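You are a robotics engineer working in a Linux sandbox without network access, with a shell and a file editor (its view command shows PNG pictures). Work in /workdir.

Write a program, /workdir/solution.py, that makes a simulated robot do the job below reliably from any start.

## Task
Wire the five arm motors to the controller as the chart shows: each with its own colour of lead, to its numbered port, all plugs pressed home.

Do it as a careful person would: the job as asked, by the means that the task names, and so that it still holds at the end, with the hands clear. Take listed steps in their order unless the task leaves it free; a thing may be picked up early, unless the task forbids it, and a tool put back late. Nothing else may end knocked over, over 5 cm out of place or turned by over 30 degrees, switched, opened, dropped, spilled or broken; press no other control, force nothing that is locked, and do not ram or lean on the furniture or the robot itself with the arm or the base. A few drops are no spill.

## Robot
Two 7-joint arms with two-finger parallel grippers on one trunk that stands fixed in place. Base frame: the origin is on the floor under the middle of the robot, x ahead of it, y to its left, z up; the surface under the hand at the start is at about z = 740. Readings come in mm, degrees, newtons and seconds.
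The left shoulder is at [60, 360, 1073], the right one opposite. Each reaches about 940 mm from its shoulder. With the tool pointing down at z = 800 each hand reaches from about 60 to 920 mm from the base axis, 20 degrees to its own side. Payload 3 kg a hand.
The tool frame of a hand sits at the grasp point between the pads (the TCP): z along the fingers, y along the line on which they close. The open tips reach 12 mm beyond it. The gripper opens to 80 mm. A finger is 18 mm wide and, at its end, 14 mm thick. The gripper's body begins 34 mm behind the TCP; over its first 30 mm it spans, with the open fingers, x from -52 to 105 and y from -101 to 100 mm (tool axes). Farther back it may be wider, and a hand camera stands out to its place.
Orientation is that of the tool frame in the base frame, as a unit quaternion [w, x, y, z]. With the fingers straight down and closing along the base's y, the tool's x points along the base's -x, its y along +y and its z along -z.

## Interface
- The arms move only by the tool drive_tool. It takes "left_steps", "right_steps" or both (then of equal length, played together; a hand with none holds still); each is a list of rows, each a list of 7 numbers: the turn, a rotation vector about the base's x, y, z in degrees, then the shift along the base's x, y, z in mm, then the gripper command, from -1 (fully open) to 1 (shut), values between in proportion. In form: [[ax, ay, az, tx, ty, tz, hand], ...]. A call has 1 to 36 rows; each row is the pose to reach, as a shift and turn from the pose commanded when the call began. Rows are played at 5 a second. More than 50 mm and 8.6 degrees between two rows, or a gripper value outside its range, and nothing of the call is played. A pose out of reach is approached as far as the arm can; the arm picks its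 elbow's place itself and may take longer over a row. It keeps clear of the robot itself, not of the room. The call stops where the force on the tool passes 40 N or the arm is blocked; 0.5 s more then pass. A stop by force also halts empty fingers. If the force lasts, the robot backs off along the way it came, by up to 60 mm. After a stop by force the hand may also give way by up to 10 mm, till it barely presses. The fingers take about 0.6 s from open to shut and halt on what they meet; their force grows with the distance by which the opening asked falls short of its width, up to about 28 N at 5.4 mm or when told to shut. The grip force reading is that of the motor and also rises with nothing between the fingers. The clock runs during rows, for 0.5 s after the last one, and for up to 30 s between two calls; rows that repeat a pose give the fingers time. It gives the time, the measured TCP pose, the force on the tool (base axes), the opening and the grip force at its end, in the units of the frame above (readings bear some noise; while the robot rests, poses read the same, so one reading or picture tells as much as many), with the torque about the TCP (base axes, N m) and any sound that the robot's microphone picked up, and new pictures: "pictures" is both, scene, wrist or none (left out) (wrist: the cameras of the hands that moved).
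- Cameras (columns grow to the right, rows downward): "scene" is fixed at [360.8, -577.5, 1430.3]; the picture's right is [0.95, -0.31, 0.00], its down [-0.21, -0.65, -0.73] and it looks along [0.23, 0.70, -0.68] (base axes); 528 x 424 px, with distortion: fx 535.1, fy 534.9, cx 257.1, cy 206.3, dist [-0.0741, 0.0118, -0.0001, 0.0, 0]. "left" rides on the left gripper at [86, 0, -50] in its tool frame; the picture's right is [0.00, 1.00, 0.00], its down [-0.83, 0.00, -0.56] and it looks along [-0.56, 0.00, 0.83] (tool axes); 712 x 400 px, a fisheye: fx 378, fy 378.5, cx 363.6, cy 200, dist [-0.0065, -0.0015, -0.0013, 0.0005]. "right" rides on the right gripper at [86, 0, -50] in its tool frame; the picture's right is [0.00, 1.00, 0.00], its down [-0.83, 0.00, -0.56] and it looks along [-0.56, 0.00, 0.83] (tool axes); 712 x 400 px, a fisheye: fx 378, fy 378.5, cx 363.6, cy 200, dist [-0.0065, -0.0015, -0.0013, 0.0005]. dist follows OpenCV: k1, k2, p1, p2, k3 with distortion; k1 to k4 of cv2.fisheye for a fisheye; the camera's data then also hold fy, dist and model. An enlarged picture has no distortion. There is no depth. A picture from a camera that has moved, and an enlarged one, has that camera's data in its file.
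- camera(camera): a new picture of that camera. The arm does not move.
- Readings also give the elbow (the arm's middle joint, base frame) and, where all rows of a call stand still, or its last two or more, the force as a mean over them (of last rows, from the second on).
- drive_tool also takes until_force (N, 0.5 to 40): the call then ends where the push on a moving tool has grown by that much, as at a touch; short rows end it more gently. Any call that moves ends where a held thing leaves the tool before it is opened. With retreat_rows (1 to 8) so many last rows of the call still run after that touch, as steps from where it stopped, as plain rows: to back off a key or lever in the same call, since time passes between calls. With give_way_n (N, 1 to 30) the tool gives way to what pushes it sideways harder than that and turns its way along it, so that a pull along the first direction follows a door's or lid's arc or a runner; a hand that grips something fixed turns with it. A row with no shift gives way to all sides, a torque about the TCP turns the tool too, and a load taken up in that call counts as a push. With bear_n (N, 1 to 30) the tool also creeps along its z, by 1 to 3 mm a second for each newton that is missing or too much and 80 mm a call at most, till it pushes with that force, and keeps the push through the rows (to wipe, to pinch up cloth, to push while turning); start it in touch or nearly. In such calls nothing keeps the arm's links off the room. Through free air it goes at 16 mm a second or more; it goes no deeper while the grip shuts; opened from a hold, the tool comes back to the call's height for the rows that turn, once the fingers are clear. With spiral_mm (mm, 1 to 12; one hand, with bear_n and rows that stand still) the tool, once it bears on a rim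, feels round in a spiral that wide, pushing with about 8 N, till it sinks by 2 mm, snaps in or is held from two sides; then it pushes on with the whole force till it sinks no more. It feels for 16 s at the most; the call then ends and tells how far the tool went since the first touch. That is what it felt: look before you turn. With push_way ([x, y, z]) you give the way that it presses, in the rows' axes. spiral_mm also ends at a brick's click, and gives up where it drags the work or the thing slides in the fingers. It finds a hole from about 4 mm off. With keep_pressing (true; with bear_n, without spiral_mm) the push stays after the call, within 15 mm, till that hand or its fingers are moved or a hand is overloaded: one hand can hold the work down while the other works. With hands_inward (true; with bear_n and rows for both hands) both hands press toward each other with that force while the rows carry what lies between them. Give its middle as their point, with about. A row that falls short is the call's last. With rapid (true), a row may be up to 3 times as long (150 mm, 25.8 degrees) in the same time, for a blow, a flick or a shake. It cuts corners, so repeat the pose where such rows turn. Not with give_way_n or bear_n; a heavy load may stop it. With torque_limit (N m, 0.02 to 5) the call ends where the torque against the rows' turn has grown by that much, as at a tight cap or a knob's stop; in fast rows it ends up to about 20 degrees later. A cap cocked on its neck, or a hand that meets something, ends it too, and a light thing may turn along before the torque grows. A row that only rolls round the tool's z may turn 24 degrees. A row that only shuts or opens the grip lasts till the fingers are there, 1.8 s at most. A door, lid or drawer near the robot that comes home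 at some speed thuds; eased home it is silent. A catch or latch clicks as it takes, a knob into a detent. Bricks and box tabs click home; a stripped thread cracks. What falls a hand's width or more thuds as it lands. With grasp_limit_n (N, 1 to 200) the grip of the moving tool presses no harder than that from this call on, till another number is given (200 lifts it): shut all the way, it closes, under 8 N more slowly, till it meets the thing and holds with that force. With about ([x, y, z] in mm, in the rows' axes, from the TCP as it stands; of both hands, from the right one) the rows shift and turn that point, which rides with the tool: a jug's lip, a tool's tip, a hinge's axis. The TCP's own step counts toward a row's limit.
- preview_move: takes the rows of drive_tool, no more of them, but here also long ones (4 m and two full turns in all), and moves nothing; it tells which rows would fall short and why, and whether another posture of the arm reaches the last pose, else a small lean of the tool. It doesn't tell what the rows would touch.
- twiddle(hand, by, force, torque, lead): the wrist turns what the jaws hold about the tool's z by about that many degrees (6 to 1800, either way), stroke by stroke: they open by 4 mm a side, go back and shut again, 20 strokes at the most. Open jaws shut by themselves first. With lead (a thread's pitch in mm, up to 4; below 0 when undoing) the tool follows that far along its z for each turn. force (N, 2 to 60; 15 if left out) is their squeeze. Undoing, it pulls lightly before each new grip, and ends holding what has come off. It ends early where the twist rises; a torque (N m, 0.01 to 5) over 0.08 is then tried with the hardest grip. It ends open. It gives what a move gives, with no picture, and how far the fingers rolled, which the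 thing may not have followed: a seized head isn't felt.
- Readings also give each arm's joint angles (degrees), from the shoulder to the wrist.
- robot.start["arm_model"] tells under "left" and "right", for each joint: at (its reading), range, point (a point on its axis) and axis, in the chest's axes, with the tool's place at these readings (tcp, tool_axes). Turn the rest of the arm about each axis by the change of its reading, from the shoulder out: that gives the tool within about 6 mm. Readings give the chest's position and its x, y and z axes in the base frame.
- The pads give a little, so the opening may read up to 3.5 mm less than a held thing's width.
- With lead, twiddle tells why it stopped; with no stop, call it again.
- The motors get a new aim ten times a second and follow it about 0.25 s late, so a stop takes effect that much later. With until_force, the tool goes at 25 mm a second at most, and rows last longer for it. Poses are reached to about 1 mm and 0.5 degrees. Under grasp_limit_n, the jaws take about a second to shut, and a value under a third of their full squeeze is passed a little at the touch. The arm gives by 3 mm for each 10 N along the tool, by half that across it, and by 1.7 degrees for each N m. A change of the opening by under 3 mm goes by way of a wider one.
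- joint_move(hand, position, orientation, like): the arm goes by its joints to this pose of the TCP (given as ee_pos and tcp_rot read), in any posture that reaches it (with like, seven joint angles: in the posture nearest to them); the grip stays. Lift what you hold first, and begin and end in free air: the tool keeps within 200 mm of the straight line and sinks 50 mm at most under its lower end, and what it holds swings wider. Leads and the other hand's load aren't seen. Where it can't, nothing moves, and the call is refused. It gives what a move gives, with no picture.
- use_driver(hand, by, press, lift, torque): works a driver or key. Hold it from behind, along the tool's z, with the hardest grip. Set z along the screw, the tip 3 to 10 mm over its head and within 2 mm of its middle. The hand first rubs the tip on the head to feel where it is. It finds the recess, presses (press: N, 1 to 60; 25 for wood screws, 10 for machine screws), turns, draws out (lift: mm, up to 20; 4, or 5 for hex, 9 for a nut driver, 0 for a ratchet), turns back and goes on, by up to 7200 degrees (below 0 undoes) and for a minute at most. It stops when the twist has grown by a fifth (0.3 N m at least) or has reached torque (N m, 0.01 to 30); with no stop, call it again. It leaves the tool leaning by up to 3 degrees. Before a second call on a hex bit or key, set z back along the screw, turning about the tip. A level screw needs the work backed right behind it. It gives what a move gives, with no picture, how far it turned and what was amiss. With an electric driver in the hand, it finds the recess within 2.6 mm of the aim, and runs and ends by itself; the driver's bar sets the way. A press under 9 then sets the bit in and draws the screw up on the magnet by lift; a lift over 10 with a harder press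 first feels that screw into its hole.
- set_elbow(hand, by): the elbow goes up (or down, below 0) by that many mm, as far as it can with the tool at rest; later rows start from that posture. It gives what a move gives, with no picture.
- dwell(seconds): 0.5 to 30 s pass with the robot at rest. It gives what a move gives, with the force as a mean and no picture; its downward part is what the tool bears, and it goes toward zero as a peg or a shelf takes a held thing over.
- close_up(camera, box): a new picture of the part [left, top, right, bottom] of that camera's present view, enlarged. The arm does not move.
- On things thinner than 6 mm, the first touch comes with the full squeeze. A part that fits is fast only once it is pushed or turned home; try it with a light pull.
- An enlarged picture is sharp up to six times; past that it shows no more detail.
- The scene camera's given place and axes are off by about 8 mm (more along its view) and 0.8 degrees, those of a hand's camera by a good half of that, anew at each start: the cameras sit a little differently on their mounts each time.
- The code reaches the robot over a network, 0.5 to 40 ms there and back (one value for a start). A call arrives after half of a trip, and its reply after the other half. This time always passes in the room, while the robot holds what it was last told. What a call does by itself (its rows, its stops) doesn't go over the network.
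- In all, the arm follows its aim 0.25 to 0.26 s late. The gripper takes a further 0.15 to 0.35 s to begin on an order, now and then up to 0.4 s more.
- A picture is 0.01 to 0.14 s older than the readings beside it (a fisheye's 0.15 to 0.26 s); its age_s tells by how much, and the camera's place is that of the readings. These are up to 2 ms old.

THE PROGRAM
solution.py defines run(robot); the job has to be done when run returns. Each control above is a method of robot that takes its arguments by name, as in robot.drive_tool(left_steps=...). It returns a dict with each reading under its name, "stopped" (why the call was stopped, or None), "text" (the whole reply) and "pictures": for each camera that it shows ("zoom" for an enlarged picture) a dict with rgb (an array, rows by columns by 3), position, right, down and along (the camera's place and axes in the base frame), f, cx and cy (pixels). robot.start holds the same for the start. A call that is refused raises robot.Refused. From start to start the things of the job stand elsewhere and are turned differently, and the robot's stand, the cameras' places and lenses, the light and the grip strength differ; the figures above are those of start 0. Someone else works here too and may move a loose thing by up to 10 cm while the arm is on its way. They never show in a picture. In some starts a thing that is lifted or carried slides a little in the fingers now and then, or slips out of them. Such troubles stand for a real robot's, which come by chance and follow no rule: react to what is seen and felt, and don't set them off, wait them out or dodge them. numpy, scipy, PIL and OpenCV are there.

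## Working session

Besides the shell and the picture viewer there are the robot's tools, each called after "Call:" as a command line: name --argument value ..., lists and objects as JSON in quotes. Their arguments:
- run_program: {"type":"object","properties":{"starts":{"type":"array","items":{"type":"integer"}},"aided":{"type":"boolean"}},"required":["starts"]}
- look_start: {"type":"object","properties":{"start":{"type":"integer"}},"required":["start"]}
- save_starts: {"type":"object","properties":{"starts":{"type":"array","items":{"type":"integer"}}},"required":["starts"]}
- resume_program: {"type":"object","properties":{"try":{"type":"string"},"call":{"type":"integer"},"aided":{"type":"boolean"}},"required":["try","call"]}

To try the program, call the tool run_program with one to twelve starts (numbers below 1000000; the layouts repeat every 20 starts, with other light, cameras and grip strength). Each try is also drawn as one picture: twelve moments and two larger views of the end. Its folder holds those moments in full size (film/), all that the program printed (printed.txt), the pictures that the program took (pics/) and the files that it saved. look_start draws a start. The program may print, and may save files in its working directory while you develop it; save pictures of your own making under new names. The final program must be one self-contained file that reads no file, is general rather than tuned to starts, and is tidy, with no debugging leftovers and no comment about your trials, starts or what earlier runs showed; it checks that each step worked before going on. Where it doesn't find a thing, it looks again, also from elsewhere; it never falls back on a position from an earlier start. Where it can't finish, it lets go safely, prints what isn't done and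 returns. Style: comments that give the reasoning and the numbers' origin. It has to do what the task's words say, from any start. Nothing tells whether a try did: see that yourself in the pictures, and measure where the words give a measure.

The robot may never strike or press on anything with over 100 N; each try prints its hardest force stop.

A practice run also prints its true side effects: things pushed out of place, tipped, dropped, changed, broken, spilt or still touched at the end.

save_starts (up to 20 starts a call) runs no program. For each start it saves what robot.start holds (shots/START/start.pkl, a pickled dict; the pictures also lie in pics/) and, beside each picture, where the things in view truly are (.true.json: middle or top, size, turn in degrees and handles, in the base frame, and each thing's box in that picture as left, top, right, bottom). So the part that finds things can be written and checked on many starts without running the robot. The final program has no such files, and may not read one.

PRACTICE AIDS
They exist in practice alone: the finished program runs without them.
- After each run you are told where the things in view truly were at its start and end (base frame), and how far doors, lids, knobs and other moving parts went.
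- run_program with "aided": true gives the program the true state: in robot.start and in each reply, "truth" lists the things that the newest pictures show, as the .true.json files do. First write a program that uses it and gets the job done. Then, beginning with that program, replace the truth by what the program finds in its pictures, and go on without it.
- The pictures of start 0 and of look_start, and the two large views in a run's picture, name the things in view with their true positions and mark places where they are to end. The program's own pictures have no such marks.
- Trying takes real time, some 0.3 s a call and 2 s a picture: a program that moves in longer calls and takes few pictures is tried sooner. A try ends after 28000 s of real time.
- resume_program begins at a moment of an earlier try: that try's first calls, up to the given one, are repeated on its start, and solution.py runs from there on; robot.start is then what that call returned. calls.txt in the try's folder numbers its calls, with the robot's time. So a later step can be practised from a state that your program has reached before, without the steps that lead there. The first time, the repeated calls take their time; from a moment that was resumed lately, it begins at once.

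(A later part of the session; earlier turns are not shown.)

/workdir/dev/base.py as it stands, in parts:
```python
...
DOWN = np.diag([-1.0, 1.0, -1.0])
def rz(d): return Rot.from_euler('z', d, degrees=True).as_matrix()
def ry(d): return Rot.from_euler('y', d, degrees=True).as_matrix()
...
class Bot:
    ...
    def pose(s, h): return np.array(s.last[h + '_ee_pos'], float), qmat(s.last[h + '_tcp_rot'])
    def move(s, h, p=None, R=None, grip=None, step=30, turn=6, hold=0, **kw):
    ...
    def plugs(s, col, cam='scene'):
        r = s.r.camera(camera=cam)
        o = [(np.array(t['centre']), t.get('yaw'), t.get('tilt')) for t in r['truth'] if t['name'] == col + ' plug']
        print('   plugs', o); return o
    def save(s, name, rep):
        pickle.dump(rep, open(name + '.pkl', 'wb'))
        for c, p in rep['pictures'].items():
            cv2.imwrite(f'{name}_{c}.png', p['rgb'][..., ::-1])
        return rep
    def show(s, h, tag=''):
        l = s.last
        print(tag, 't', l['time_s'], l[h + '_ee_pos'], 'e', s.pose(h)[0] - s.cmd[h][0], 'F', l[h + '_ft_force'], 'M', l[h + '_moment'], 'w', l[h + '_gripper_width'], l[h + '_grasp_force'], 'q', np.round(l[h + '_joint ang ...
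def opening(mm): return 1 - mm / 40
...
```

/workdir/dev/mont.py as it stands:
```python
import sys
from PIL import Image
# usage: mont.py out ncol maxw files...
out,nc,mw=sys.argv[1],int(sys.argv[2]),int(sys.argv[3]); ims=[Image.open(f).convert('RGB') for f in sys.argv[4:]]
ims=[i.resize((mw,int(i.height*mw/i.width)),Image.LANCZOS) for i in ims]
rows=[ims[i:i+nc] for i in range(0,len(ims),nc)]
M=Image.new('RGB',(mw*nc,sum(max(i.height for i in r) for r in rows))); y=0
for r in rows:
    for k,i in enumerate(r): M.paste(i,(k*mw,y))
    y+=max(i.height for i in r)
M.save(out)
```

Call:
run_program --starts '[0]' --aided true

```text
start 0: the program ran to its end; ended at 44 s after 36 calls; force stops 0; side effects: red motor lead a is still touched; picture: runs/005_start0/film.png
truly, at the start (base frame, mm): red motor lead middle [683.0, 361.0, 743.0]; red plug middle [641.0, 288.0, 746.0], turned -14.0 degrees; red plug middle [684.0, 277.0, 746.0], turned -15.0 degrees; yellow motor lead middle [700.0, -257.0, 743.0]; yellow plug middle [644.0, -192.0, 746.0], turned 26.0 degrees; yellow plug middle [684.0, -173.0, 746.0], turned 26.0 degrees; green motor lead middle [502.0, 362.0, 743.0]; green plug middle [510.0, 278.0, 746.0], turned 21.0 degrees; green plug middle [551.0, 293.0, 746.0], turned 20.0 degrees; blue motor lead middle [529.0, -159.0, 743.0]; blue plug middle [465.0, -104.0, 746.0], turned 35.0 degrees; blue plug middle [501.0, -79.0, 746.0], turned 35.0 degrees; white motor lead middle [779.0, 315.0, 743.0]; white plug middle [777.0, 230.0, 746.0], turned 14.0 degrees; white plug middle [820.0, 241.0, 746.0], turned 14.0 degrees; wiring chart middle [859.0, -21.0, 873.0], turned -90.0 degrees
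truly, at the end (base frame, mm): red motor lead middle [440.0, 166.0, 952.0]; red plug middle [510.0, 163.0, 993.0], turned 90.0 degrees; red plug middle [411.0, 196.0, 822.0], turned -132.0 degrees; yellow motor lead middle [700.0, -257.0, 743.0]; yellow plug middle [644.0, -192.0, 746.0], turned 26.0 degrees; yellow plug middle [684.0, -173.0, 746.0], turned 26.0 degrees; green motor lead middle [502.0, 362.0, 743.0]; green plug middle [510.0, 278.0, 746.0], turned 21.0 degrees; green plug middle [551.0, 293.0, 746.0], turned 20.0 degrees; blue motor lead middle [529.0, -159.0, 743.0]; blue plug middle [465.0, -104.0, 746.0], turned 35.0 degrees; blue plug middle [501.0, -79.0, 746.0], turned 35.0 degrees; white motor lead middle [779.0, 315.0, 743.0]; white plug middle [777.0, 230.0, 746.0], turned 14.0 degrees; white plug middle [820.0, 241.0, 746.0], turned 14.0 degrees; wiring chart middle [859.0, -21.0, 873.0], turned -90.0 degrees
[-0.8, 0.5, -0.5] M [-0.02, -0.02, 0.01] w 16.7 27.6 q [-20   1  47 152  -2  28  28]
 t 25.4 [525.7, 164.9, 797.7] e [-1.5  1.2  0.7] F [-0.4, 0.2, -0.5] M [0.02, -0.01, -0.02] w 16.7 28.1 q [-11  27  30 134 -32  26  46]
   plugs [(array([529., 165., 785.]), 90.0, 60), (array([351., 176., 756.]), 173.0, 31)]
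 t 26.9 [526.5, 164.8, 797.3] e [-0.7  1.1  0.3] F [-0.8, -0.2, 0.0] M [-0.03, 0.0, -0.04] w 16.8 6.6 q [-11  28  30 134 -32  26  46]
 t 29.0 [534.3, 165.3, 797.0] e [-0.9  1.6  0. ] F [-1.2, 0.5, -0.1] M [0.01, 0.01, -0.02] w 16.8 6.7 q [-11  28  30 132 -32  26  45]
   plugs [(array([538., 165., 785.]), 90.0, 60), (array([337., 190., 746.]), -134.0, 90)]
 t 30.8 [538.4, 163.7, 799.1] e [-1.8  0.  -0.9] F [-0.3, -0.8, -0.3] M [-0.02, 0.05, -0.01] w 16.8 7.5 q [-11  28  30 132 -32  27  45]
   plugs [(array([542., 164., 787.]), 90.0, 60), (array([337., 190., 746.]), -133.0, 90)]
 t 32.7 [545.0, 164.1, 804.5] e [-0.2  0.4  0.5] F [-3.3, 0.7, 0.4] M [0.01, 0.07, 0.0] w 16.9 5.9 q [-12  28  31 131 -31  28  44]
   plugs [(array([544., 164., 790.]), 90.0, 43), (array([336., 192., 747.]), -128.0, 83)]
 t 34.3 [548.4, 163.9, 803.7] e [-0.8  0.2 -0.3] F [-2.0, 0.9, 1.0] M [0.01, 0.08, -0.02] w 16.9 5.6 q [-12  29  30 130 -31  28  44]
   plugs [(array([546., 164., 789.]), 90.0, 35), (array([336., 194., 748.]), -126.0, 76)]
 t 35.7 [550.9, 163.9, 802.8] e [-1.3  0.2 -1.2] F [-2.3, -0.3, 0.3] M [0.01, 0.04, 0.01] w 16.9 6.0 q [-12  29  30 129 -31  28  44]
   plugs [(array([547., 164., 788.]), 90.0, 29), (array([336., 194., 748.]), -123.0, 74)]
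 t 37.0 [552.5, 164.4, 803.8] e [-1.7  0.7 -0.2] F [-0.8, 0.6, 0.1] M [0.01, 0.03, -0.01] w 16.9 5.8 q [-12  29  30 129 -31  29  43]
   plugs [(array([548., 164., 789.]), 90.0, 25), (array([337., 195., 748.]), -120.0, 72)]
 t 38.4 [554.2, 164.4, 803.6] e [-2.   0.7 -0.4] F [-1.9, -0.4, 0.5] M [0.04, 0.06, -0.01] w 16.9 5.1 q [-12  29  30 129 -31  29  43]
   plugs [(array([548., 164., 789.]), 90.0, 21), (array([338., 196., 748.]), -118.0, 70)]
 t 39.9 [554.6, 164.2, 803.7] e [-1.6  0.5 -0.3] F [-3.9, 0.2, 0.6] M [-0.01, 0.05, 0.01] w 16.6 27.9 q [-12  30  30 129 -31  29  43]
 t 41.4 [515.7, 165.5, 829.7] e [-1.5  1.8 -0.3] F [-0.5, 0.8, 0.4] M [0.01, -0.04, 0.0] w 16.6 28.2 q [-15  21  35 137 -26  28  42]
 t 43.8 [516.1, 163.6, 1008.2] e [-1.1 -0.1 -1.8] F [-0.3, 0.4, 0.3] M [-0.01, 0.0, -0.01] w 16.6 28.2 q [-22  -6  44 133   5  51  19]
   plugs [(array([510., 164., 993.]), 90.0, 20), (array([407., 197., 825.]), -133.0, 14)]
```

```bash
cd /workdir; cd runs/005_start0; cat printed.txt | cut -c1-230; python3 ../../dev/mont.py /workdir/m.png 3 600 a_left.png d_left.png e_left.png b_zoom.png c_zoom.png f_right.png
```

```text
 t 4.1 [540.5, -33.9, 886.5] e [ 0.5   0.39 -0.63] F [-0.4, 0.3, 0.3] M [0.01, -0.01, 0.0] w 80.0 0.3 q [  17   20   11  127   78   37 -130]
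 t 8.2 [642.8, 298.1, 876.0] e [-0.62  0.4   1.  ] F [0.2, -0.6, 0.6] M [0.03, -0.03, 0.01] w 29.9 0.0 q [ -10   27   10  113   31   53 -127]
 t 9.6 [644.4, 294.7, 764.7] e [ 0.98 -3.   -0.3 ] F [0.1, 0.3, -0.2] M [0.01, 0.01, 0.01] w 29.9 0.1 q [ -10   41   11  109   32   44 -132]
   NOTE ["stopped in row 7 (left hand): the force on the tool changed by as much as was asked; the commanded pose now lies on the row's line, as far along as the tool got"]
 t 11.5 [644.6, 296.6, 755.1] e [0. 0. 0.] F [-0.8, -0.2, 0.6] M [-0.02, 0.0, -0.01] w 30.1 0.1 q [ -10   42   11  109   32   43 -132]
 t 12.2 [644.7, 296.6, 755.1] e [ 0.1  0.  -0.7] F [-0.8, -0.5, -0.4] M [0.01, 0.02, -0.01] w 29.8 0.1 q [ -10   42   11  109   32   43 -132]
 t 13.8 [644.7, 296.6, 755.1] e [ 0.1  0.  -0.7] F [0.7, -0.1, 0.3] M [0.03, -0.03, -0.01] w 16.7 28.0 q [ -10   42   11  109   32   43 -132]
 t 17.1 [641.8, 298.7, 1035.5] e [-1.62  1.    0.5 ] F [0.4, 0.7, -0.1] M [-0.08, 0.03, -0.04] w 16.7 28.0 q [ -13   13   11  108   28   70 -118]
 t 21.3 [400.0, 166.4, 1029.5] e [ 0.   2.7 -0.5] F [0.3, 0.9, -0.9] M [-0.01, -0.03, 0.01] w 16.7 27.4 q [ -9 -31  38 150  22  58  12]
 t 23.4 [439.1, 165.3, 879.8] e [-0.9  1.6 -0.2] F [-0.8, 0.5, -0.5] M [-0.02, -0.02, 0.01] w 16.7 27.6 q [-20   1  47 152  -2  28  28]
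 t 25.4 [525.7, 164.9, 797.7] e [-1.5  1.2  0.7] F [-0.4, 0.2, -0.5] M [0.02, -0.01, -0.02] w 16.7 28.1 q [-11  27  30 134 -32  26  46]
   plugs [(array([529., 165., 785.]), 90.0, 60), (array([351., 176., 756.]), 173.0, 31)]
 t 26.9 [526.5, 164.8, 797.3] e [-0.7  1.1  0.3] F [-0.8, -0.2, 0.0] M [-0.03, 0.0, -0.04] w 16.8 6.6 q [-11  28  30 134 -32  26  46]
 t 29.0 [534.3, 165.3, 797.0] e [-0.9  1.6  0. ] F [-1.2, 0.5, -0.1] M [0.01, 0.01, -0.02] w 16.8 6.7 q [-11  28  30 132 -32  26  45]
   plugs [(array([538., 165., 785.]), 90.0, 60), (array([337., 190., 746.]), -134.0, 90)]
 t 30.8 [538.4, 163.7, 799.1] e [-1.8  0.  -0.9] F [-0.3, -0.8, -0.3] M [-0.02, 0.05, -0.01] w 16.8 7.5 q [-11  28  30 132 -32  27  45]
   plugs [(array([542., 164., 787.]), 90.0, 60), (array([337., 190., 746.]), -133.0, 90)]
 t 32.7 [545.0, 164.1, 804.5] e [-0.2  0.4  0.5] F [-3.3, 0.7, 0.4] M [0.01, 0.07, 0.0] w 16.9 5.9 q [-12  28  31 131 -31  28  44]
   plugs [(array([544., 164., 790.]), 90.0, 43), (array([336., 192., 747.]), -128.0, 83)]
 t 34.3 [548.4, 163.9, 803.7] e [-0.8  0.2 -0.3] F [-2.0, 0.9, 1.0] M [0.01, 0.08, -0.02] w 16.9 5.6 q [-12  29  30 130 -31  28  44]
   plugs [(array([546., 164., 789.]), 90.0, 35), (array([336., 194., 748.]), -126.0, 76)]
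 t 35.7 [550.9, 163.9, 802.8] e [-1.3  0.2 -1.2] F [-2.3, -0.3, 0.3] M [0.01, 0.04, 0.01] w 16.9 6.0 q [-12  29  30 129 -31  28  44]
   plugs [(array([547., 164., 788.]), 90.0, 29), (array([336., 194., 748.]), -123.0, 74)]
 t 37.0 [552.5, 164.4, 803.8] e [-1.7  0.7 -0.2] F [-0.8, 0.6, 0.1] M [0.01, 0.03, -0.01] w 16.9 5.8 q [-12  29  30 129 -31  29  43]
   plugs [(array([548., 164., 789.]), 90.0, 25), (array([337., 195., 748.]), -120.0, 72)]
 t 38.4 [554.2, 164.4, 803.6] e [-2.   0.7 -0.4] F [-1.9, -0.4, 0.5] M [0.04, 0.06, -0.01] w 16.9 5.1 q [-12  29  30 129 -31  29  43]
   plugs [(array([548., 164., 789.]), 90.0, 21), (array([338., 196., 748.]), -118.0, 70)]
 t 39.9 [554.6, 164.2, 803.7] e [-1.6  0.5 -0.3] F [-3.9, 0.2, 0.6] M [-0.01, 0.05, 0.01] w 16.6 27.9 q [-12  30  30 129 -31  29  43]
 t 41.4 [515.7, 165.5, 829.7] e [-1.5  1.8 -0.3] F [-0.5, 0.8, 0.4] M [0.01, -0.04, 0.0] w 16.6 28.2 q [-15  21  35 137 -26  28  42]
 t 43.8 [516.1, 163.6, 1008.2] e [-1.1 -0.1 -1.8] F [-0.3, 0.4, 0.3] M [-0.01, 0.0, -0.01] w 16.6 28.2 q [-22  -6  44 133   5  51  19]
   plugs [(array([510., 164., 993.]), 90.0, 20), (array([407., 197., 825.]), -133.0, 14)]
```

View /workdir/m.png

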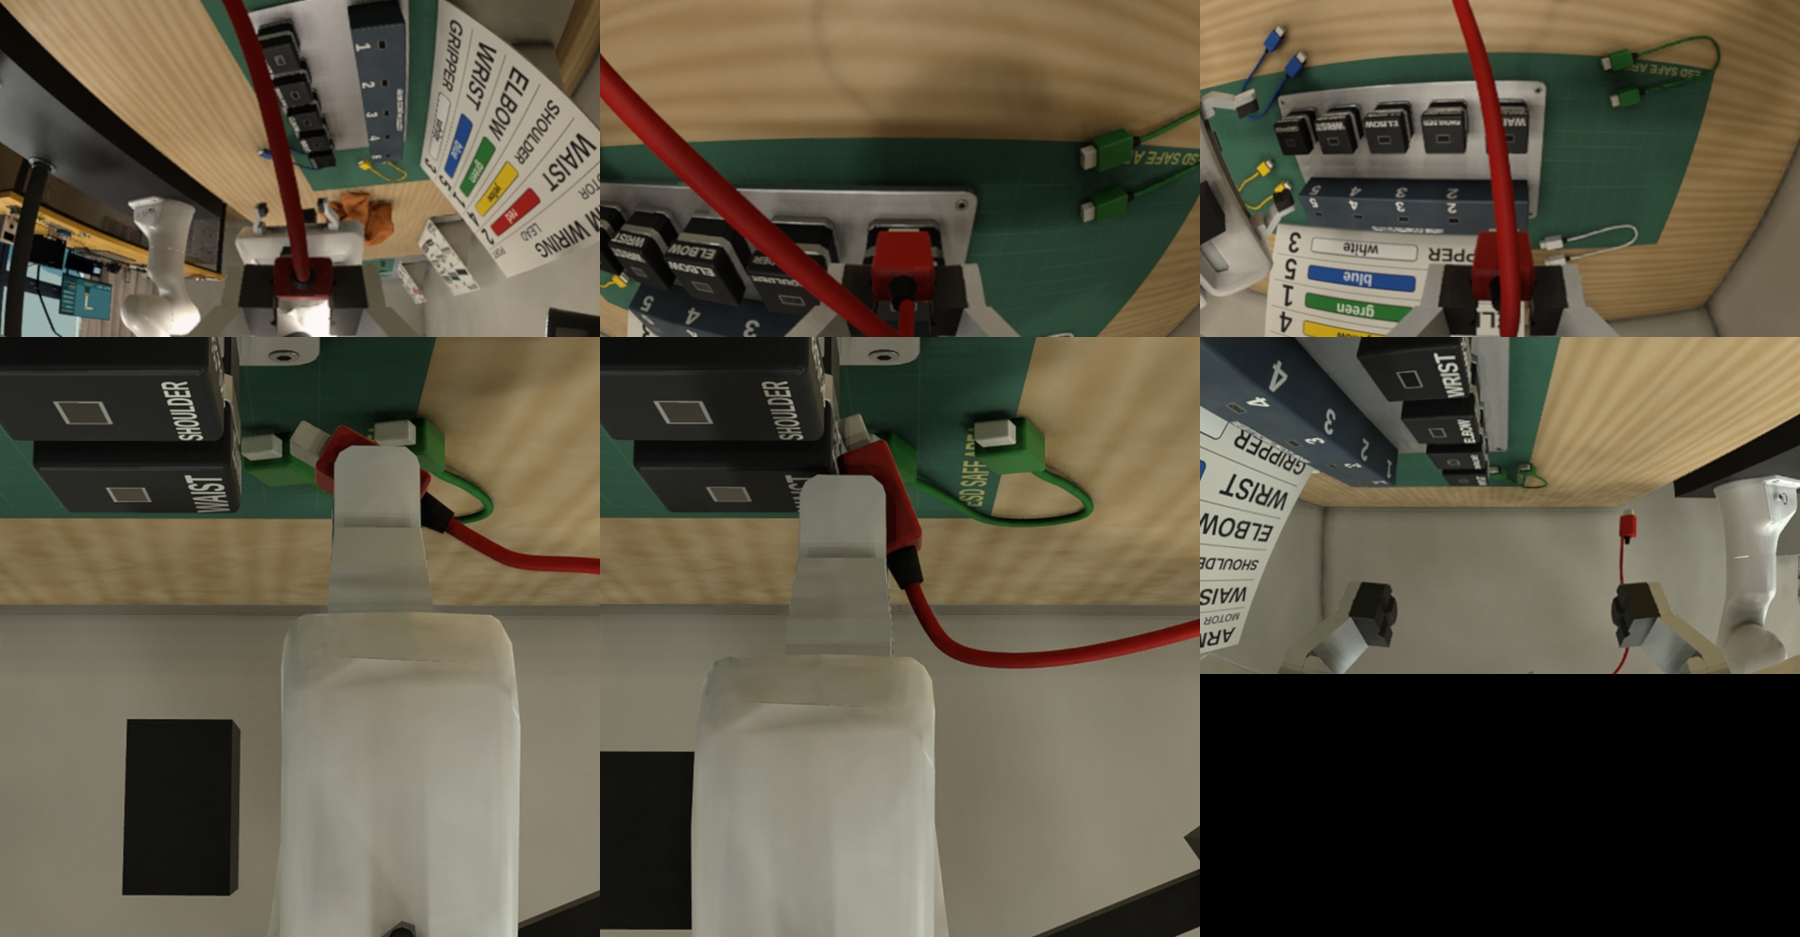

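```bash
cd /workdir; cat >> dev/base.py <<'EOF'
def settle(b, h, p, R=None, tol=.3, n=6, verbose=False):
    for i in range(n):
        q, Q = b.pose(h); e = np.array(p) - q
        er = np.zeros(3) if R is None else Rot.from_matrix(R @ Q.T).as_rotvec(degrees=True)
        if verbose: print('   settle', i, e, er)
        if np.abs(e).max() < tol and np.abs(er).max() < .3: break
        b.move(h, b.cmd[h][0] + e, Rot.from_rotvec(er, degrees=True).as_matrix() @ b.cmd[h][1])
def which():
    import os, re
    m = re.findall(r'start(\d+)', os.getcwd()); print(os.getcwd())
    return int(m[-1]) if m else None
CAM = np.array([86, 0, -50.]); Z = np.array([0, 0, 1.])
def grasp_R(a, th, side):
    t = np.radians(th)
    z = -np.cos(t) * Z + np.sin(t) * a; x = side * (np.cos(t) * a + np.sin(t) * Z)
    return np.column_stack([x, np.cross(z, x), z])
EOF
cat > dev/e5.py <<'EOF'
def fine(b):
    h = 'left'
    for p, R in (([690, 100, 900], DOWN), ([581, 0, 900], ry(-50) @ DOWN)):
        b.move(h, p, R); b.show(h)
        b.last = b.r.dwell(seconds=1); b.show(h, 'dwell')
        settle(b, h, p, R, tol=.15, verbose=True)
        for k in range(3):
            b.move(h, b.cmd[h][0] - [0, 0, 5], step=2); print('   down', b.pose(h)[0] - p)
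    b.move(h, [550, 300, 1000], DOWN)
    # fingertips toward each other
    R2 = rz(90) @ ry(-90) @ DOWN
    b.move('left', [520, 60, 1000], rz(-90) @ DOWN, grip=opening(17))
    b.move('right', [520, -80, 975], R2, grip=1); b.show('right'); b.show('left')
    for y in (0, 20, 30, 35):
        b.move('right', [520, y, 980], step=10, until_force=5); b.show('right')
    b.move('right', [520, 15, 988], step=10, until_force=5); b.show('right')
    b.move('right', [520, 36, 988], step=5, until_force=5); b.show('right')
def insert(b):
    h = 'left'
    yaw = np.radians(-14); a = np.array([np.sin(yaw), -np.cos(yaw), 0])
    R = grasp_R(a, 45, 1); g = np.array([641, 288, 746.]) - 12 * a + [0, 0, 9.5]
    b.move(h, g + [0, 0, 60], R, grip=opening(30), step=45, turn=8)
    b.move(h, g + [0, 0, 4], R); settle(b, h, g, R, tol=.5)
    b.move(h, grip=1, hold=2); b.show(h); P = b.plugs('red', h)
    b.move(h, g + [0, 0, 250], R, step=45)
    R = ry(-45) @ DOWN
    b.move(h, [572, 164, 1000], R, step=45, turn=8); b.move(h, [572, 164, 830], R, step=45)
    settle(b, h, [571.3, 164, 821], R); b.show(h); b.plugs('red', h)
    b.save('a', b.r.close_up(camera=h, box=[280, 220, 450, 390]))
    for k in range(12):
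        b.move(h, b.cmd[h][0] - [0, 0, 1.5], hold=2); b.show(h)
        if b.last['left_ft_force'][2] > 22: break
    b.plugs('red', h); b.save('b', b.r.close_up(camera=h, box=[280, 220, 450, 390]))
    for k in range(10):
        b.move(h, b.cmd[h][0] + [0, 0, 2], hold=2); b.show(h)
    b.plugs('red', h)
def run(robot):
    b = Bot(robot); t = time.time(); w = which()
    (fine if w == 20 else insert)(b); print(time.time() - t)
EOF
cat dev/base.py dev/e5.py > solution.py
```

```text
(no output)
```

Call:
run_program --starts '[0,20]' --aided true

```text
start 0: the program ran to its end; ended at 43 s after 40 calls; force stops 0; side effects: red motor lead a is still touched; picture: runs/006_start0/film.png
truly, at the start (base frame, mm): red motor lead middle [683.0, 361.0, 743.0]; red plug middle [641.0, 288.0, 746.0], turned -14.0 degrees; red plug middle [684.0, 277.0, 746.0], turned -15.0 degrees; yellow motor lead middle [700.0, -257.0, 743.0]; yellow plug middle [644.0, -192.0, 746.0], turned 26.0 degrees; yellow plug middle [684.0, -173.0, 746.0], turned 26.0 degrees; green motor lead middle [502.0, 362.0, 743.0]; green plug middle [510.0, 278.0, 746.0], turned 21.0 degrees; green plug middle [551.0, 293.0, 746.0], turned 20.0 degrees; blue motor lead middle [529.0, -159.0, 743.0]; blue plug middle [465.0, -104.0, 746.0], turned 35.0 degrees; blue plug middle [501.0, -79.0, 746.0], turned 35.0 degrees; white motor lead middle [779.0, 315.0, 743.0]; white plug middle [777.0, 230.0, 746.0], turned 14.0 degrees; white plug middle [820.0, 241.0, 746.0], turned 14.0 degrees; wiring chart middle [859.0, -21.0, 873.0], turned -90.0 degrees
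truly, at the end (base frame, mm): red motor lead middle [640.0, 201.0, 847.0]; red plug middle [581.0, 165.0, 809.0], turned -89.0 degrees; red plug middle [643.0, 189.0, 762.0], turned 11.0 degrees; yellow motor lead middle [700.0, -257.0, 743.0]; yellow plug middle [644.0, -192.0, 746.0], turned 26.0 degrees; yellow plug middle [684.0, -173.0, 746.0], turned 26.0 degrees; green motor lead middle [502.0, 362.0, 743.0]; green plug middle [510.0, 278.0, 746.0], turned 21.0 degrees; green plug middle [551.0, 293.0, 746.0], turned 20.0 degrees; blue motor lead middle [529.0, -159.0, 743.0]; blue plug middle [465.0, -104.0, 746.0], turned 35.0 degrees; blue plug middle [501.0, -79.0, 746.0], turned 35.0 degrees; white motor lead middle [779.0, 315.0, 743.0]; white plug middle [777.0, 230.0, 746.0], turned 14.0 degrees; white plug middle [820.0, 241.0, 746.0], turned 14.0 degrees; wiring chart middle [859.0, -21.0, 873.0], turned -90.0 degrees
t 26.2 [572.0, 164.2, 812.9] e [ 0.2 -0.8  3. ] F [-0.2, 1.3, 8.0] M [-0.02, -0.09, 0.01] w 16.4 28.0 q [ -52   61   67  137 -139   58  110]
   NOTE ['heard: snap']
 t 27.3 [571.8, 164.0, 811.5] e [ 0.  -1.   3.1] F [-0.3, 1.1, 9.0] M [0.04, -0.06, -0.03] w 16.4 27.9 q [ -51   62   67  137 -140   58  111]
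 t 28.4 [571.8, 164.0, 811.0] e [ 0.  -1.   4.1] F [-0.9, 0.5, 11.1] M [0.11, -0.04, 0.02] w 16.4 27.9 q [ -52   63   68  138 -140   59  109]
 t 29.6 [571.8, 164.0, 810.7] e [ 0.  -1.   5.3] F [-1.1, 3.2, 16.8] M [0.13, -0.1, 0.01] w 16.4 28.4 q [ -52   63   68  138 -141   60  110]
 t 30.7 [571.7, 164.0, 810.7] e [-0.1 -1.   6.8] F [-0.4, 3.3, 20.4] M [0.15, -0.07, 0.03] w 16.4 27.9 q [ -52   63   68  138 -141   60  110]
 t 31.8 [571.7, 164.0, 810.6] e [-0.1 -1.   8.2] F [-1.3, 2.9, 25.0] M [0.11, -0.09, 0.02] w 16.4 27.8 q [ -52   63   68  138 -141   60  110]
   plugs [(array([581., 164., 798.]), -90.0, 1), (array([643., 189., 762.]), 11.0, 31)]
 t 33.1 [571.8, 164.0, 810.6] e [ 0.  -1.   6.2] F [-0.4, 1.7, 18.9] M [0.08, -0.05, 0.02] w 16.4 27.8 q [ -52   63   68  138 -141   60  110]
 t 34.2 [571.8, 164.0, 810.7] e [ 0.  -1.   4.3] F [-0.5, 1.1, 12.3] M [0.07, -0.06, 0.0] w 16.4 27.9 q [ -52   63   68  138 -140   59  110]
 t 35.4 [571.9, 164.1, 810.7] e [ 0.1 -0.9  2.3] F [0.2, -2.1, 8.5] M [0.07, -0.04, 0.01] w 16.4 27.7 q [ -52   63   68  137 -140   59  109]
 t 36.5 [572.0, 164.1, 810.8] e [ 0.2 -0.9  0.4] F [0.8, -2.2, -0.2] M [0.0, 0.03, -0.05] w 16.4 28.2 q [ -52   63   68  137 -140   59  109]
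 t 37.6 [572.1, 164.2, 810.8] e [ 0.3 -0.8 -1.6] F [0.1, -3.5, -5.7] M [-0.05, 0.02, -0.06] w 16.4 27.6 q [ -52   63   68  137 -140   59  109]
 t 38.8 [571.8, 164.4, 812.1] e [ 0.  -0.6 -2.3] F [0.4, -2.1, -7.5] M [-0.1, 0.07, 0.03] w 16.4 28.1 q [ -52   63   68  137 -140   59  109]
 t 39.9 [572.3, 164.4, 814.1] e [ 0.5 -0.6 -2.3] F [-2.3, -1.1, -7.4] M [-0.02, 0.19, 0.01] w 16.4 28.1 q [ -52   63   68  137 -139   59  109]
   NOTE ['heard: pop']
 t 41.0 [572.0, 165.7, 819.6] e [0.2 0.7 1.2] F [-1.4, 0.4, 0.2] M [0.0, 0.01, 0.01] w 16.4 27.8 q [ -53   62   69  138 -139   59  109]
 t 42.1 [571.6, 164.7, 820.4] e [-0.2 -0.3 -0. ] F [-0.1, 0.4, -0.7] M [0.03, 0.01, 0.02] w 16.4 27.9 q [ -53   62   69  138 -139   59  109]
 t 43.3 [571.5, 164.7, 822.2] e [-0.3 -0.3 -0.2] F [0.4, 0.2, -0.2] M [-0.02, 0.03, 0.0] w 16.4 27.7 q [ -53   62   69  138 -138   59  109]
   plugs [(array([581., 165., 809.]), -89.0, 0), (array([643., 189., 762.]), 11.0, 31)]
95.48221254348755

start 20: the program ran to its end; ended at 46 s after 31 calls; force stops 0; side effects: none; picture: runs/006_start20/film.png
truly, at the start (base frame, mm): red motor lead middle [683.0, 361.0, 743.0]; red plug middle [641.0, 288.0, 746.0], turned -14.0 degrees; red plug middle [684.0, 277.0, 746.0], turned -15.0 degrees; yellow motor lead middle [700.0, -257.0, 743.0]; yellow plug middle [644.0, -192.0, 746.0], turned 26.0 degrees; yellow plug middle [684.0, -173.0, 746.0], turned 26.0 degrees; green motor lead middle [502.0, 362.0, 743.0]; green plug middle [510.0, 278.0, 746.0], turned 21.0 degrees; green plug middle [551.0, 293.0, 746.0], turned 20.0 degrees; blue motor lead middle [529.0, -159.0, 743.0]; blue plug middle [465.0, -104.0, 746.0], turned 35.0 degrees; blue plug middle [501.0, -79.0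, 746.0], turned 35.0 degrees; white motor lead middle [779.0, 315.0, 743.0]; white plug middle [777.0, 230.0, 746.0], turned 14.0 degrees; white plug middle [820.0, 241.0, 746.0], turned 14.0 degrees; wiring chart middle [859.0, -21.0, 873.0], turned -90.0 degrees
truly, at the end (base frame, mm): red motor lead middle [683.0, 361.0, 743.0]; red plug middle [641.0, 288.0, 746.0], turned -14.0 degrees; red plug middle [684.0, 277.0, 746.0], turned -15.0 degrees; yellow motor lead middle [700.0, -257.0, 743.0]; yellow plug middle [644.0, -192.0, 746.0], turned 26.0 degrees; yellow plug middle [684.0, -173.0, 746.0], turned 26.0 degrees; green motor lead middle [502.0, 362.0, 743.0]; green plug middle [510.0, 278.0, 746.0], turned 21.0 degrees; green plug middle [551.0, 293.0, 746.0], turned 20.0 degrees; blue motor lead middle [529.0, -159.0, 743.0]; blue plug middle [465.0, -104.0, 746.0], turned 35.0 degrees; blue plug middle [501.0, -79.0, 746.0], turned 35.0 degrees; white motor lead middle [779.0, 315.0, 743.0]; white plug middle [777.0, 230.0, 746.0], turned 14.0 degrees; white plug middle [820.0, 241.0, 746.0], turned 14.0 degrees; wiring chart middle [859.0, -21.0, 873.0], turned -90.0 degrees
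/workdir/runs/006_start20
 t 2.6 [689.4, 99.6, 900.2] e [-0.6 -0.4  0.2] F [-0.5, -0.7, 1.1] M [0.0, 0.0, -0.01] w 80.2 0.1 q [14 34 10 95 -7 51 27]
dwell t 4.1 [689.3, 99.5, 900.0] e [-0.7 -0.5  0. ] F [0.1, 0.7, -0.1] M [-0.02, 0.03, -0.02] w 80.2 0.1 q [14 34 10 96 -7 51 27]
   settle 0 [0.7 0.5 0. ] [0. 0. 0.]
   settle 1 [-0.4  0.1 -0.2] [0. 0. 0.]
   settle 2 [-0.5  0.2 -0.3] [0. 0. 0.]
   settle 3 [ 0.2 -0.5 -0.3] [0. 0. 0.]
   settle 4 [ 0.1 -0.4  0.8] [0. 0. 0.]
   settle 5 [-0.1  1.3 -0.2] [0. 0. 0.]
   down [-0.2  0.6 -4.8]
   down [ 0.   0.7 -9.6]
   down [  0.1   0.7 -15.8]
 t 15.3 [581.1, -0.3, 899.8] e [ 0.1 -0.3 -0.2] F [0.2, 0.4, -0.2] M [-0.01, 0.02, 0.01] w 80.2 0.0 q [ 96  49 -69 123 -63  -8 118]
dwell t 16.9 [581.0, -0.4, 899.7] e [ 0.  -0.4 -0.3] F [0.2, 0.0, -0.1] M [-0.03, 0.04, -0.02] w 80.2 0.1 q [ 96  49 -69 123 -63  -8 118]
   settle 0 [0.  0.4 0.3] [ 0.05 -0.1  -0.1 ]
   settle 1 [-0.1  0.3  0.4] [ 0.05 -0.1  -0.1 ]
   settle 2 [-0.1  0.3  0.3] [ 0.05 -0.1  -0.1 ]
   settle 3 [ 0.  -1.2 -0.4] [0.01 0.31 0.26]
   settle 4 [ 0.6  0.1 -0.6] [-0.15  0.16  0.06]
   settle 5 [-0.4  0.7  0.1] [ 0.06 -0.31  0.15]
   down [ 0.2 -0.1 -4.4]
   down [ 0.3  0.1 -9.4]
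   down [  0.    0.  -14.6]
 t 36.6 [520.5, -80.4, 975.6] e [ 0.5 -0.4  0.6] F [-1.4, -0.3, -0.2] M [0.0, 0.01, -0.01] w 0.0 33.6 q [   7   17    3  135   98   84 -152]
 t 36.6 [519.6, 59.6, 1000.2] e [-0.4 -0.4  0.2] F [-0.6, 0.3, -0.1] M [-0.01, 0.02, -0.01] w 16.9 0.0 q [ 53   5 -20 124   2  52 -59]
 t 40.4 [520.0, -0.1, 980.2] e [ 0.  -0.1  0.2] F [0.0, -0.6, 0.1] M [0.01, -0.02, -0.01] w 0.0 33.4 q [  13   19    8  131  106   78 -152]
 t 41.7 [520.1, 19.8, 979.4] e [ 0.1 -0.2 -0.6] F [0.3, -0.3, 0.6] M [0.0, 0.0, 0.02] w 0.0 33.1 q [  14   20    9  130  108   76 -152]
 t 42.7 [519.7, 29.5, 980.1] e [-0.3 -0.5  0.1] F [0.7, -0.2, -0.8] M [0.03, 0.04, 0.03] w 0.0 33.3 q [  15   20   10  129  109   75 -152]
 t 43.4 [520.5, 34.8, 980.0] e [ 0.5 -0.2  0. ] F [-0.4, 0.3, -0.1] M [0.01, 0.0, 0.01] w 0.0 33.3 q [  15   20   10  128  110   75 -152]
 t 44.8 [520.4, 15.2, 987.9] e [ 0.4  0.2 -0.1] F [0.3, 0.5, -0.1] M [0.01, -0.02, 0.02] w 0.0 33.7 q [  14   18    9  130  108   76 -151]
 t 46.4 [519.8, 35.3, 988.0] e [-0.2 -0.7  0. ] F [-0.2, 0.7, -0.1] M [-0.05, 0.02, -0.04] w 0.0 33.4 q [  15   19   10  128  110   74 -151]
47.238078355789185
```

```bash
cd /workdir; head -n 22 runs/006_start0/printed.txt | sed 's/ q \[.*//'
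```

```text
/workdir/runs/006_start0
 t 6.7 [644.0, 300.1, 755.0] e [ 1.29 -0.73  0.6 ] F [-0.3, 0.9, -0.4] M [0.0, 0.03, -0.02] w 16.3 27.7
   plugs [(array([641., 287., 746.]), -14.0, 90), (array([684., 277., 746.]), -15.0, 90)]
 t 18.1 [571.4, 164.1, 820.7] e [-0.4 -0.9  0.3] F [0.3, 0.4, 0.0] M [-0.03, 0.0, -0.04] w 16.4 27.9
   plugs [(array([581., 164., 808.]), -89.0, 1), (array([643., 189., 762.]), 12.0, 31)]
 t 19.4 [571.8, 163.9, 818.9] e [ 0.  -1.1 -0. ] F [1.2, -0.1, 0.3] M [0.0, -0.05, 0.0] w 16.4 28.0
 t 20.5 [572.0, 164.3, 817.7] e [ 0.2 -0.7  0.3] F [0.2, -0.2, 0.5] M [0.0, 0.03, 0.0] w 16.4 28.1
 t 21.6 [571.9, 164.0, 817.2] e [ 0.1 -1.   1.3] F [-0.9, 2.0, 4.2] M [0.06, -0.01, 0.03] w 16.4 27.8
 t 22.8 [572.0, 163.5, 817.2] e [ 0.2 -1.5  2.8] F [-0.6, 2.5, 7.2] M [0.05, -0.03, 0.03] w 16.4 27.8
 t 23.9 [571.9, 164.1, 815.7] e [ 0.1 -0.9  2.8] F [0.0, 2.0, 8.8] M [0.07, -0.05, 0.02] w 16.4 27.8
 t 25.0 [571.8, 164.4, 815.2] e [ 0.  -0.6  3.8] F [-0.5, 1.2, 10.0] M [0.01, -0.07, 0.02] w 16.4 28.1
 t 26.2 [572.0, 164.2, 812.9] e [ 0.2 -0.8  3. ] F [-0.2, 1.3, 8.0] M [-0.02, -0.09, 0.01] w 16.4 28.0
   NOTE ['heard: snap']
 t 27.3 [571.8, 164.0, 811.5] e [ 0.  -1.   3.1] F [-0.3, 1.1, 9.0] M [0.04, -0.06, -0.03] w 16.4 27.9
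 t 28.4 [571.8, 164.0, 811.0] e [ 0.  -1.   4.1] F [-0.9, 0.5, 11.1] M [0.11, -0.04, 0.02] w 16.4 27.9
 t 29.6 [571.8, 164.0, 810.7] e [ 0.  -1.   5.3] F [-1.1, 3.2, 16.8] M [0.13, -0.1, 0.01] w 16.4 28.4
 t 30.7 [571.7, 164.0, 810.7] e [-0.1 -1.   6.8] F [-0.4, 3.3, 20.4] M [0.15, -0.07, 0.03] w 16.4 27.9
 t 31.8 [571.7, 164.0, 810.6] e [-0.1 -1.   8.2] F [-1.3, 2.9, 25.0] M [0.11, -0.09, 0.02] w 16.4 27.8
   plugs [(array([581., 164., 798.]), -90.0, 1), (array([643., 189., 762.]), 11.0, 31)]
 t 33.1 [571.8, 164.0, 810.6] e [ 0.  -1.   6.2] F [-0.4, 1.7, 18.9] M [0.08, -0.05, 0.02] w 16.4 27.8
 t 34.2 [571.8, 164.0, 810.7] e [ 0.  -1.   4.3] F [-0.5, 1.1, 12.3] M [0.07, -0.06, 0.0] w 16.4 27.9
 t 35.4 [571.9, 164.1, 810.7] e [ 0.1 -0.9  2.3] F [0.2, -2.1, 8.5] M [0.07, -0.04, 0.01] w 16.4 27.7
```

```bash
cd /workdir; cat > dev/kin.py <<'EOF'
class Chain:
    def __init__(s, start, h):
        m = start['arm_model'][h]; C = np.array(start['chest axes'], float).T; c = np.array(start['chest position'], float)
        s.at = np.array(m['at']); s.lo, s.hi = np.array(m['range'], float).T
        s.pt = np.array(m['point']) @ C.T + c; s.ax = np.array(m['axis']) @ C.T; s.ax /= np.linalg.norm(s.ax, axis=1)[:, None]
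        s.tcp = C @ m['tcp'] + c; s.R = C @ np.array(m['tool_axes']).T
    def fk(s, q):
        Rs = Rot.from_rotvec(s.ax * np.radians(q - s.at)[:, None]).as_matrix(); R = np.eye(3); t = np.zeros(3); P = []; A = []
        for i in range(7):
            P.append(R @ s.pt[i] + t); A.append(R @ s.ax[i]); t = t + R @ (s.pt[i] - Rs[i] @ s.pt[i]); R = R @ Rs[i]
        return R @ s.tcp + t, R @ s.R, np.array(P), np.array(A)
    def ik(s, p, R, q, n=60):
        q = np.array(q, float)
        for _ in range(n):
            pp, RR, P, A = s.fk(q); e = np.r_[(p - pp) / 300, Rot.from_matrix(R @ RR.T).as_rotvec()]
            if np.linalg.norm(e) < 1e-3: return q
            J = np.vstack([np.cross(A, pp - P).T / 300, A.T])
            for _ in range(2):
                d = np.degrees(J.T @ np.linalg.solve(J @ J.T + 2e-3 * np.eye(6), e))
                J = J * ~(((q >= s.hi) & (d > 0)) | ((q <= s.lo) & (d < 0)))
            q = np.clip(q + d * min(1, 25 / np.abs(d).max()), s.lo, s.hi)
        return None
EOF
cat > dev/t.py <<'EOF'
exec(open('dev/base.py').read()); exec(open('dev/kin.py').read())
S=pickle.load(open('shots/0/start.pkl','rb')); K=Chain(S,'left')
for q in ([-52,61,67,137,-139,58,110],[96,49,-69,123,-63,-8,118],[-102.5,-44.7,128.5,143,-4.8,-29.7,51.4]):
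    p,R,P,A=K.fk(np.array(q,float)); print(p,R[:,2],'elbow',P[3],'wrist',P[5])
rng=np.random.default_rng(0)
for lean in (35,50):
 for tp in ([570,-160,812],[570,-20,812],[570,120,812],[620,-20,812]):
  sols=[]
  for i in range(250):
    q=K.ik(np.array(tp,float),ry(-lean)@DOWN,rng.uniform(K.lo,K.hi))
    if q is not None:
        P=K.fk(q)[2]; sols.append((np.minimum(q-K.lo,K.hi-q).min(),q,P[3],P[5]))
  print(lean,tp,len(sols)); seen=[]
  for m,q,e,w in sorted(sols,key=lambda s:-s[0]):
    if e[2]<950 or q[1]<0 or any(np.linalg.norm(e-x)<130 for x in seen): continue
    seen.append(e); print('   ',round(m),q.round().astype(int),e.round(),w.round())
EOF
python3 dev/t.py
```

```text
[576.19 175.01 810.55] [ 0.71  0.02 -0.71] elbow [ 299.43  543.44 1197.94] wrist [449.96 254.18 979.01]
[585.81   2.49 902.92] [ 0.77  0.01 -0.64] elbow [ 109.56   95.43 1258.06] wrist [ 452.29   78.9  1066.97]
[580.75 151.92 841.37] [ 0.71  0.   -0.71] elbow [ 179.03  121.38 1261.59] wrist [395.2  219.89 948.83]
35 [570, -160, 812] 90
    47 [ 78  52 -34  99 -13  15  72] [ 168.   85. 1212.] [429. -76. 966.]
    26 [ 99  73 -58  95  55  25  28] [  78.   38. 1122.] [ 388. -118.  937.]
    18 [  -2   81   72   95 -118   75  100] [ 379.  294. 1099.] [464. -73. 990.]
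    14 [ 31  48  21  93 -78  38 105] [ 292.  188. 1225.] [470. -75. 995.]
35 [570, -20, 812] 154
    39 [ 93  57 -47 116  67   6   2] [ 103.   62. 1199.] [379. -17. 931.]
    15 [ 65  39 -32 117 -62   4 104] [ 207.  149. 1275.] [469.  65. 994.]
    14 [111  85 -69 114  97  34  -5] [  19.   36. 1073.] [379. -28. 931.]
    13 [ -28   86   77  118 -128   79   97] [ 376.  440. 1079.] [461.  67. 988.]
    6 [  -5   46   46  115 -103   44  113] [ 332.  326. 1251.] [ 479.   61. 1001.]
35 [570, 120, 812] 150
    38 [ 97  61 -58 125 112  17 -44] [  92.   57. 1190.] [400.  59. 945.]
    24 [ 71  43 -34 115 140  -5 -92] [ 192.  127. 1260.] [454.  32. 983.]
    23 [ -50   76   74  133 -128   68   96] [ 322.  548. 1128.] [458. 208. 987.]
    14 [111  85 -70 129 116  39 -29] [  21.   36. 1071.] [388.  77. 938.]
    11 [ -39   52   63  130 -119   49  108] [ 319.  475. 1236.] [473. 204. 997.]
    2 [ 27  36  14 128  65 -31 -33] [ 274.  227. 1281.] [391.  72. 939.]
35 [620, -20, 812] 147
    40 [ 86  59 -46 109  61   8   4] [ 142.   65. 1187.] [429. -14. 931.]
    25 [ 56  42 -26 110 -55   6  94] [ 239.  160. 1258.] [506.  68. 985.]
    21 [ -22   73   69  109 -118   65   98] [ 377.  404. 1139.] [512.  67. 989.]
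    12 [  4  45  33 106 -96  35 107] [ 328.  294. 1248.] [522.  64. 996.]
    4 [105  95 -76 107 101  43  -4] [  53.   37. 1026.] [429. -26. 931.]
50 [570, -160, 812] 64
    32 [ 93  65 -52 102 -15   6  87] [ 106.   49. 1161.] [409. -72. 942.]
    12 [  -3   86   74  100 -138   83  107] [ 381.  299. 1074.] [427. -76. 964.]
    11 [107  88 -66  97  63  18  34] [  37.   35. 1049.] [ 364. -111.  889.]
50 [570, -20, 812] 135
    26 [ 96  66 -46 108 103  -7 -26] [  87.   43. 1148.] [361. -59. 885.]
    10 [ -29   89   75  123 -147   85  103] [ 376.  443. 1059.] [424.  66. 961.]
    4 [116  95 -68 114 107  22  -3] [  -7.   46. 1013.] [355. -25. 878.]
    3 [  79   46  -45  112 -102    8 -206] [ 168.  108. 1250.] [ 462.   19. 1005.]
    0 [ -19   64   64  121 -132   70  119] [ 368.  387. 1179.] [438.  57. 977.]
50 [570, 120, 812] 121
    21 [  67   35  -39  124 -143   16 -178] [ 199.  164. 1295.] [ 468.  117. 1012.]
    19 [105  75 -62 123 145  15 -62] [  50.   37. 1119.] [385.  43. 913.]
    11 [ -54   87   72  138 -153   78   98] [ 311.  569. 1062.] [419. 207. 954.]
    4 [ -44   64   67  136 -143   66  115] [ 326.  515. 1181.] [435. 200. 973.]
    2 [117  97 -67 129 135  30 -32] [ -11.   49. 1004.] [363.  74. 888.]
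    2 [  17   27   10  129 -134   32 -207] [ 261.  285. 1319.] [ 462.  160. 1005.]
50 [620, -20, 812] 134
    28 [ 92  71 -49 103  92  -3 -15] [ 112.   42. 1125.] [407. -43. 880.]
    14 [ -25   81   71  114 -142   75  105] [ 380.  421. 1096.] [476.  65. 962.]
    3 [ 61  55 -12  98  83 -30 -34] [ 225.  102. 1187.] [415. -70. 889.]
    1 [108  98 -71 106 107  24  -4] [  39.   42. 1003.] [405. -27. 878.]<string>:21: RuntimeWarning: divide by zero encountered in scalar divide
```

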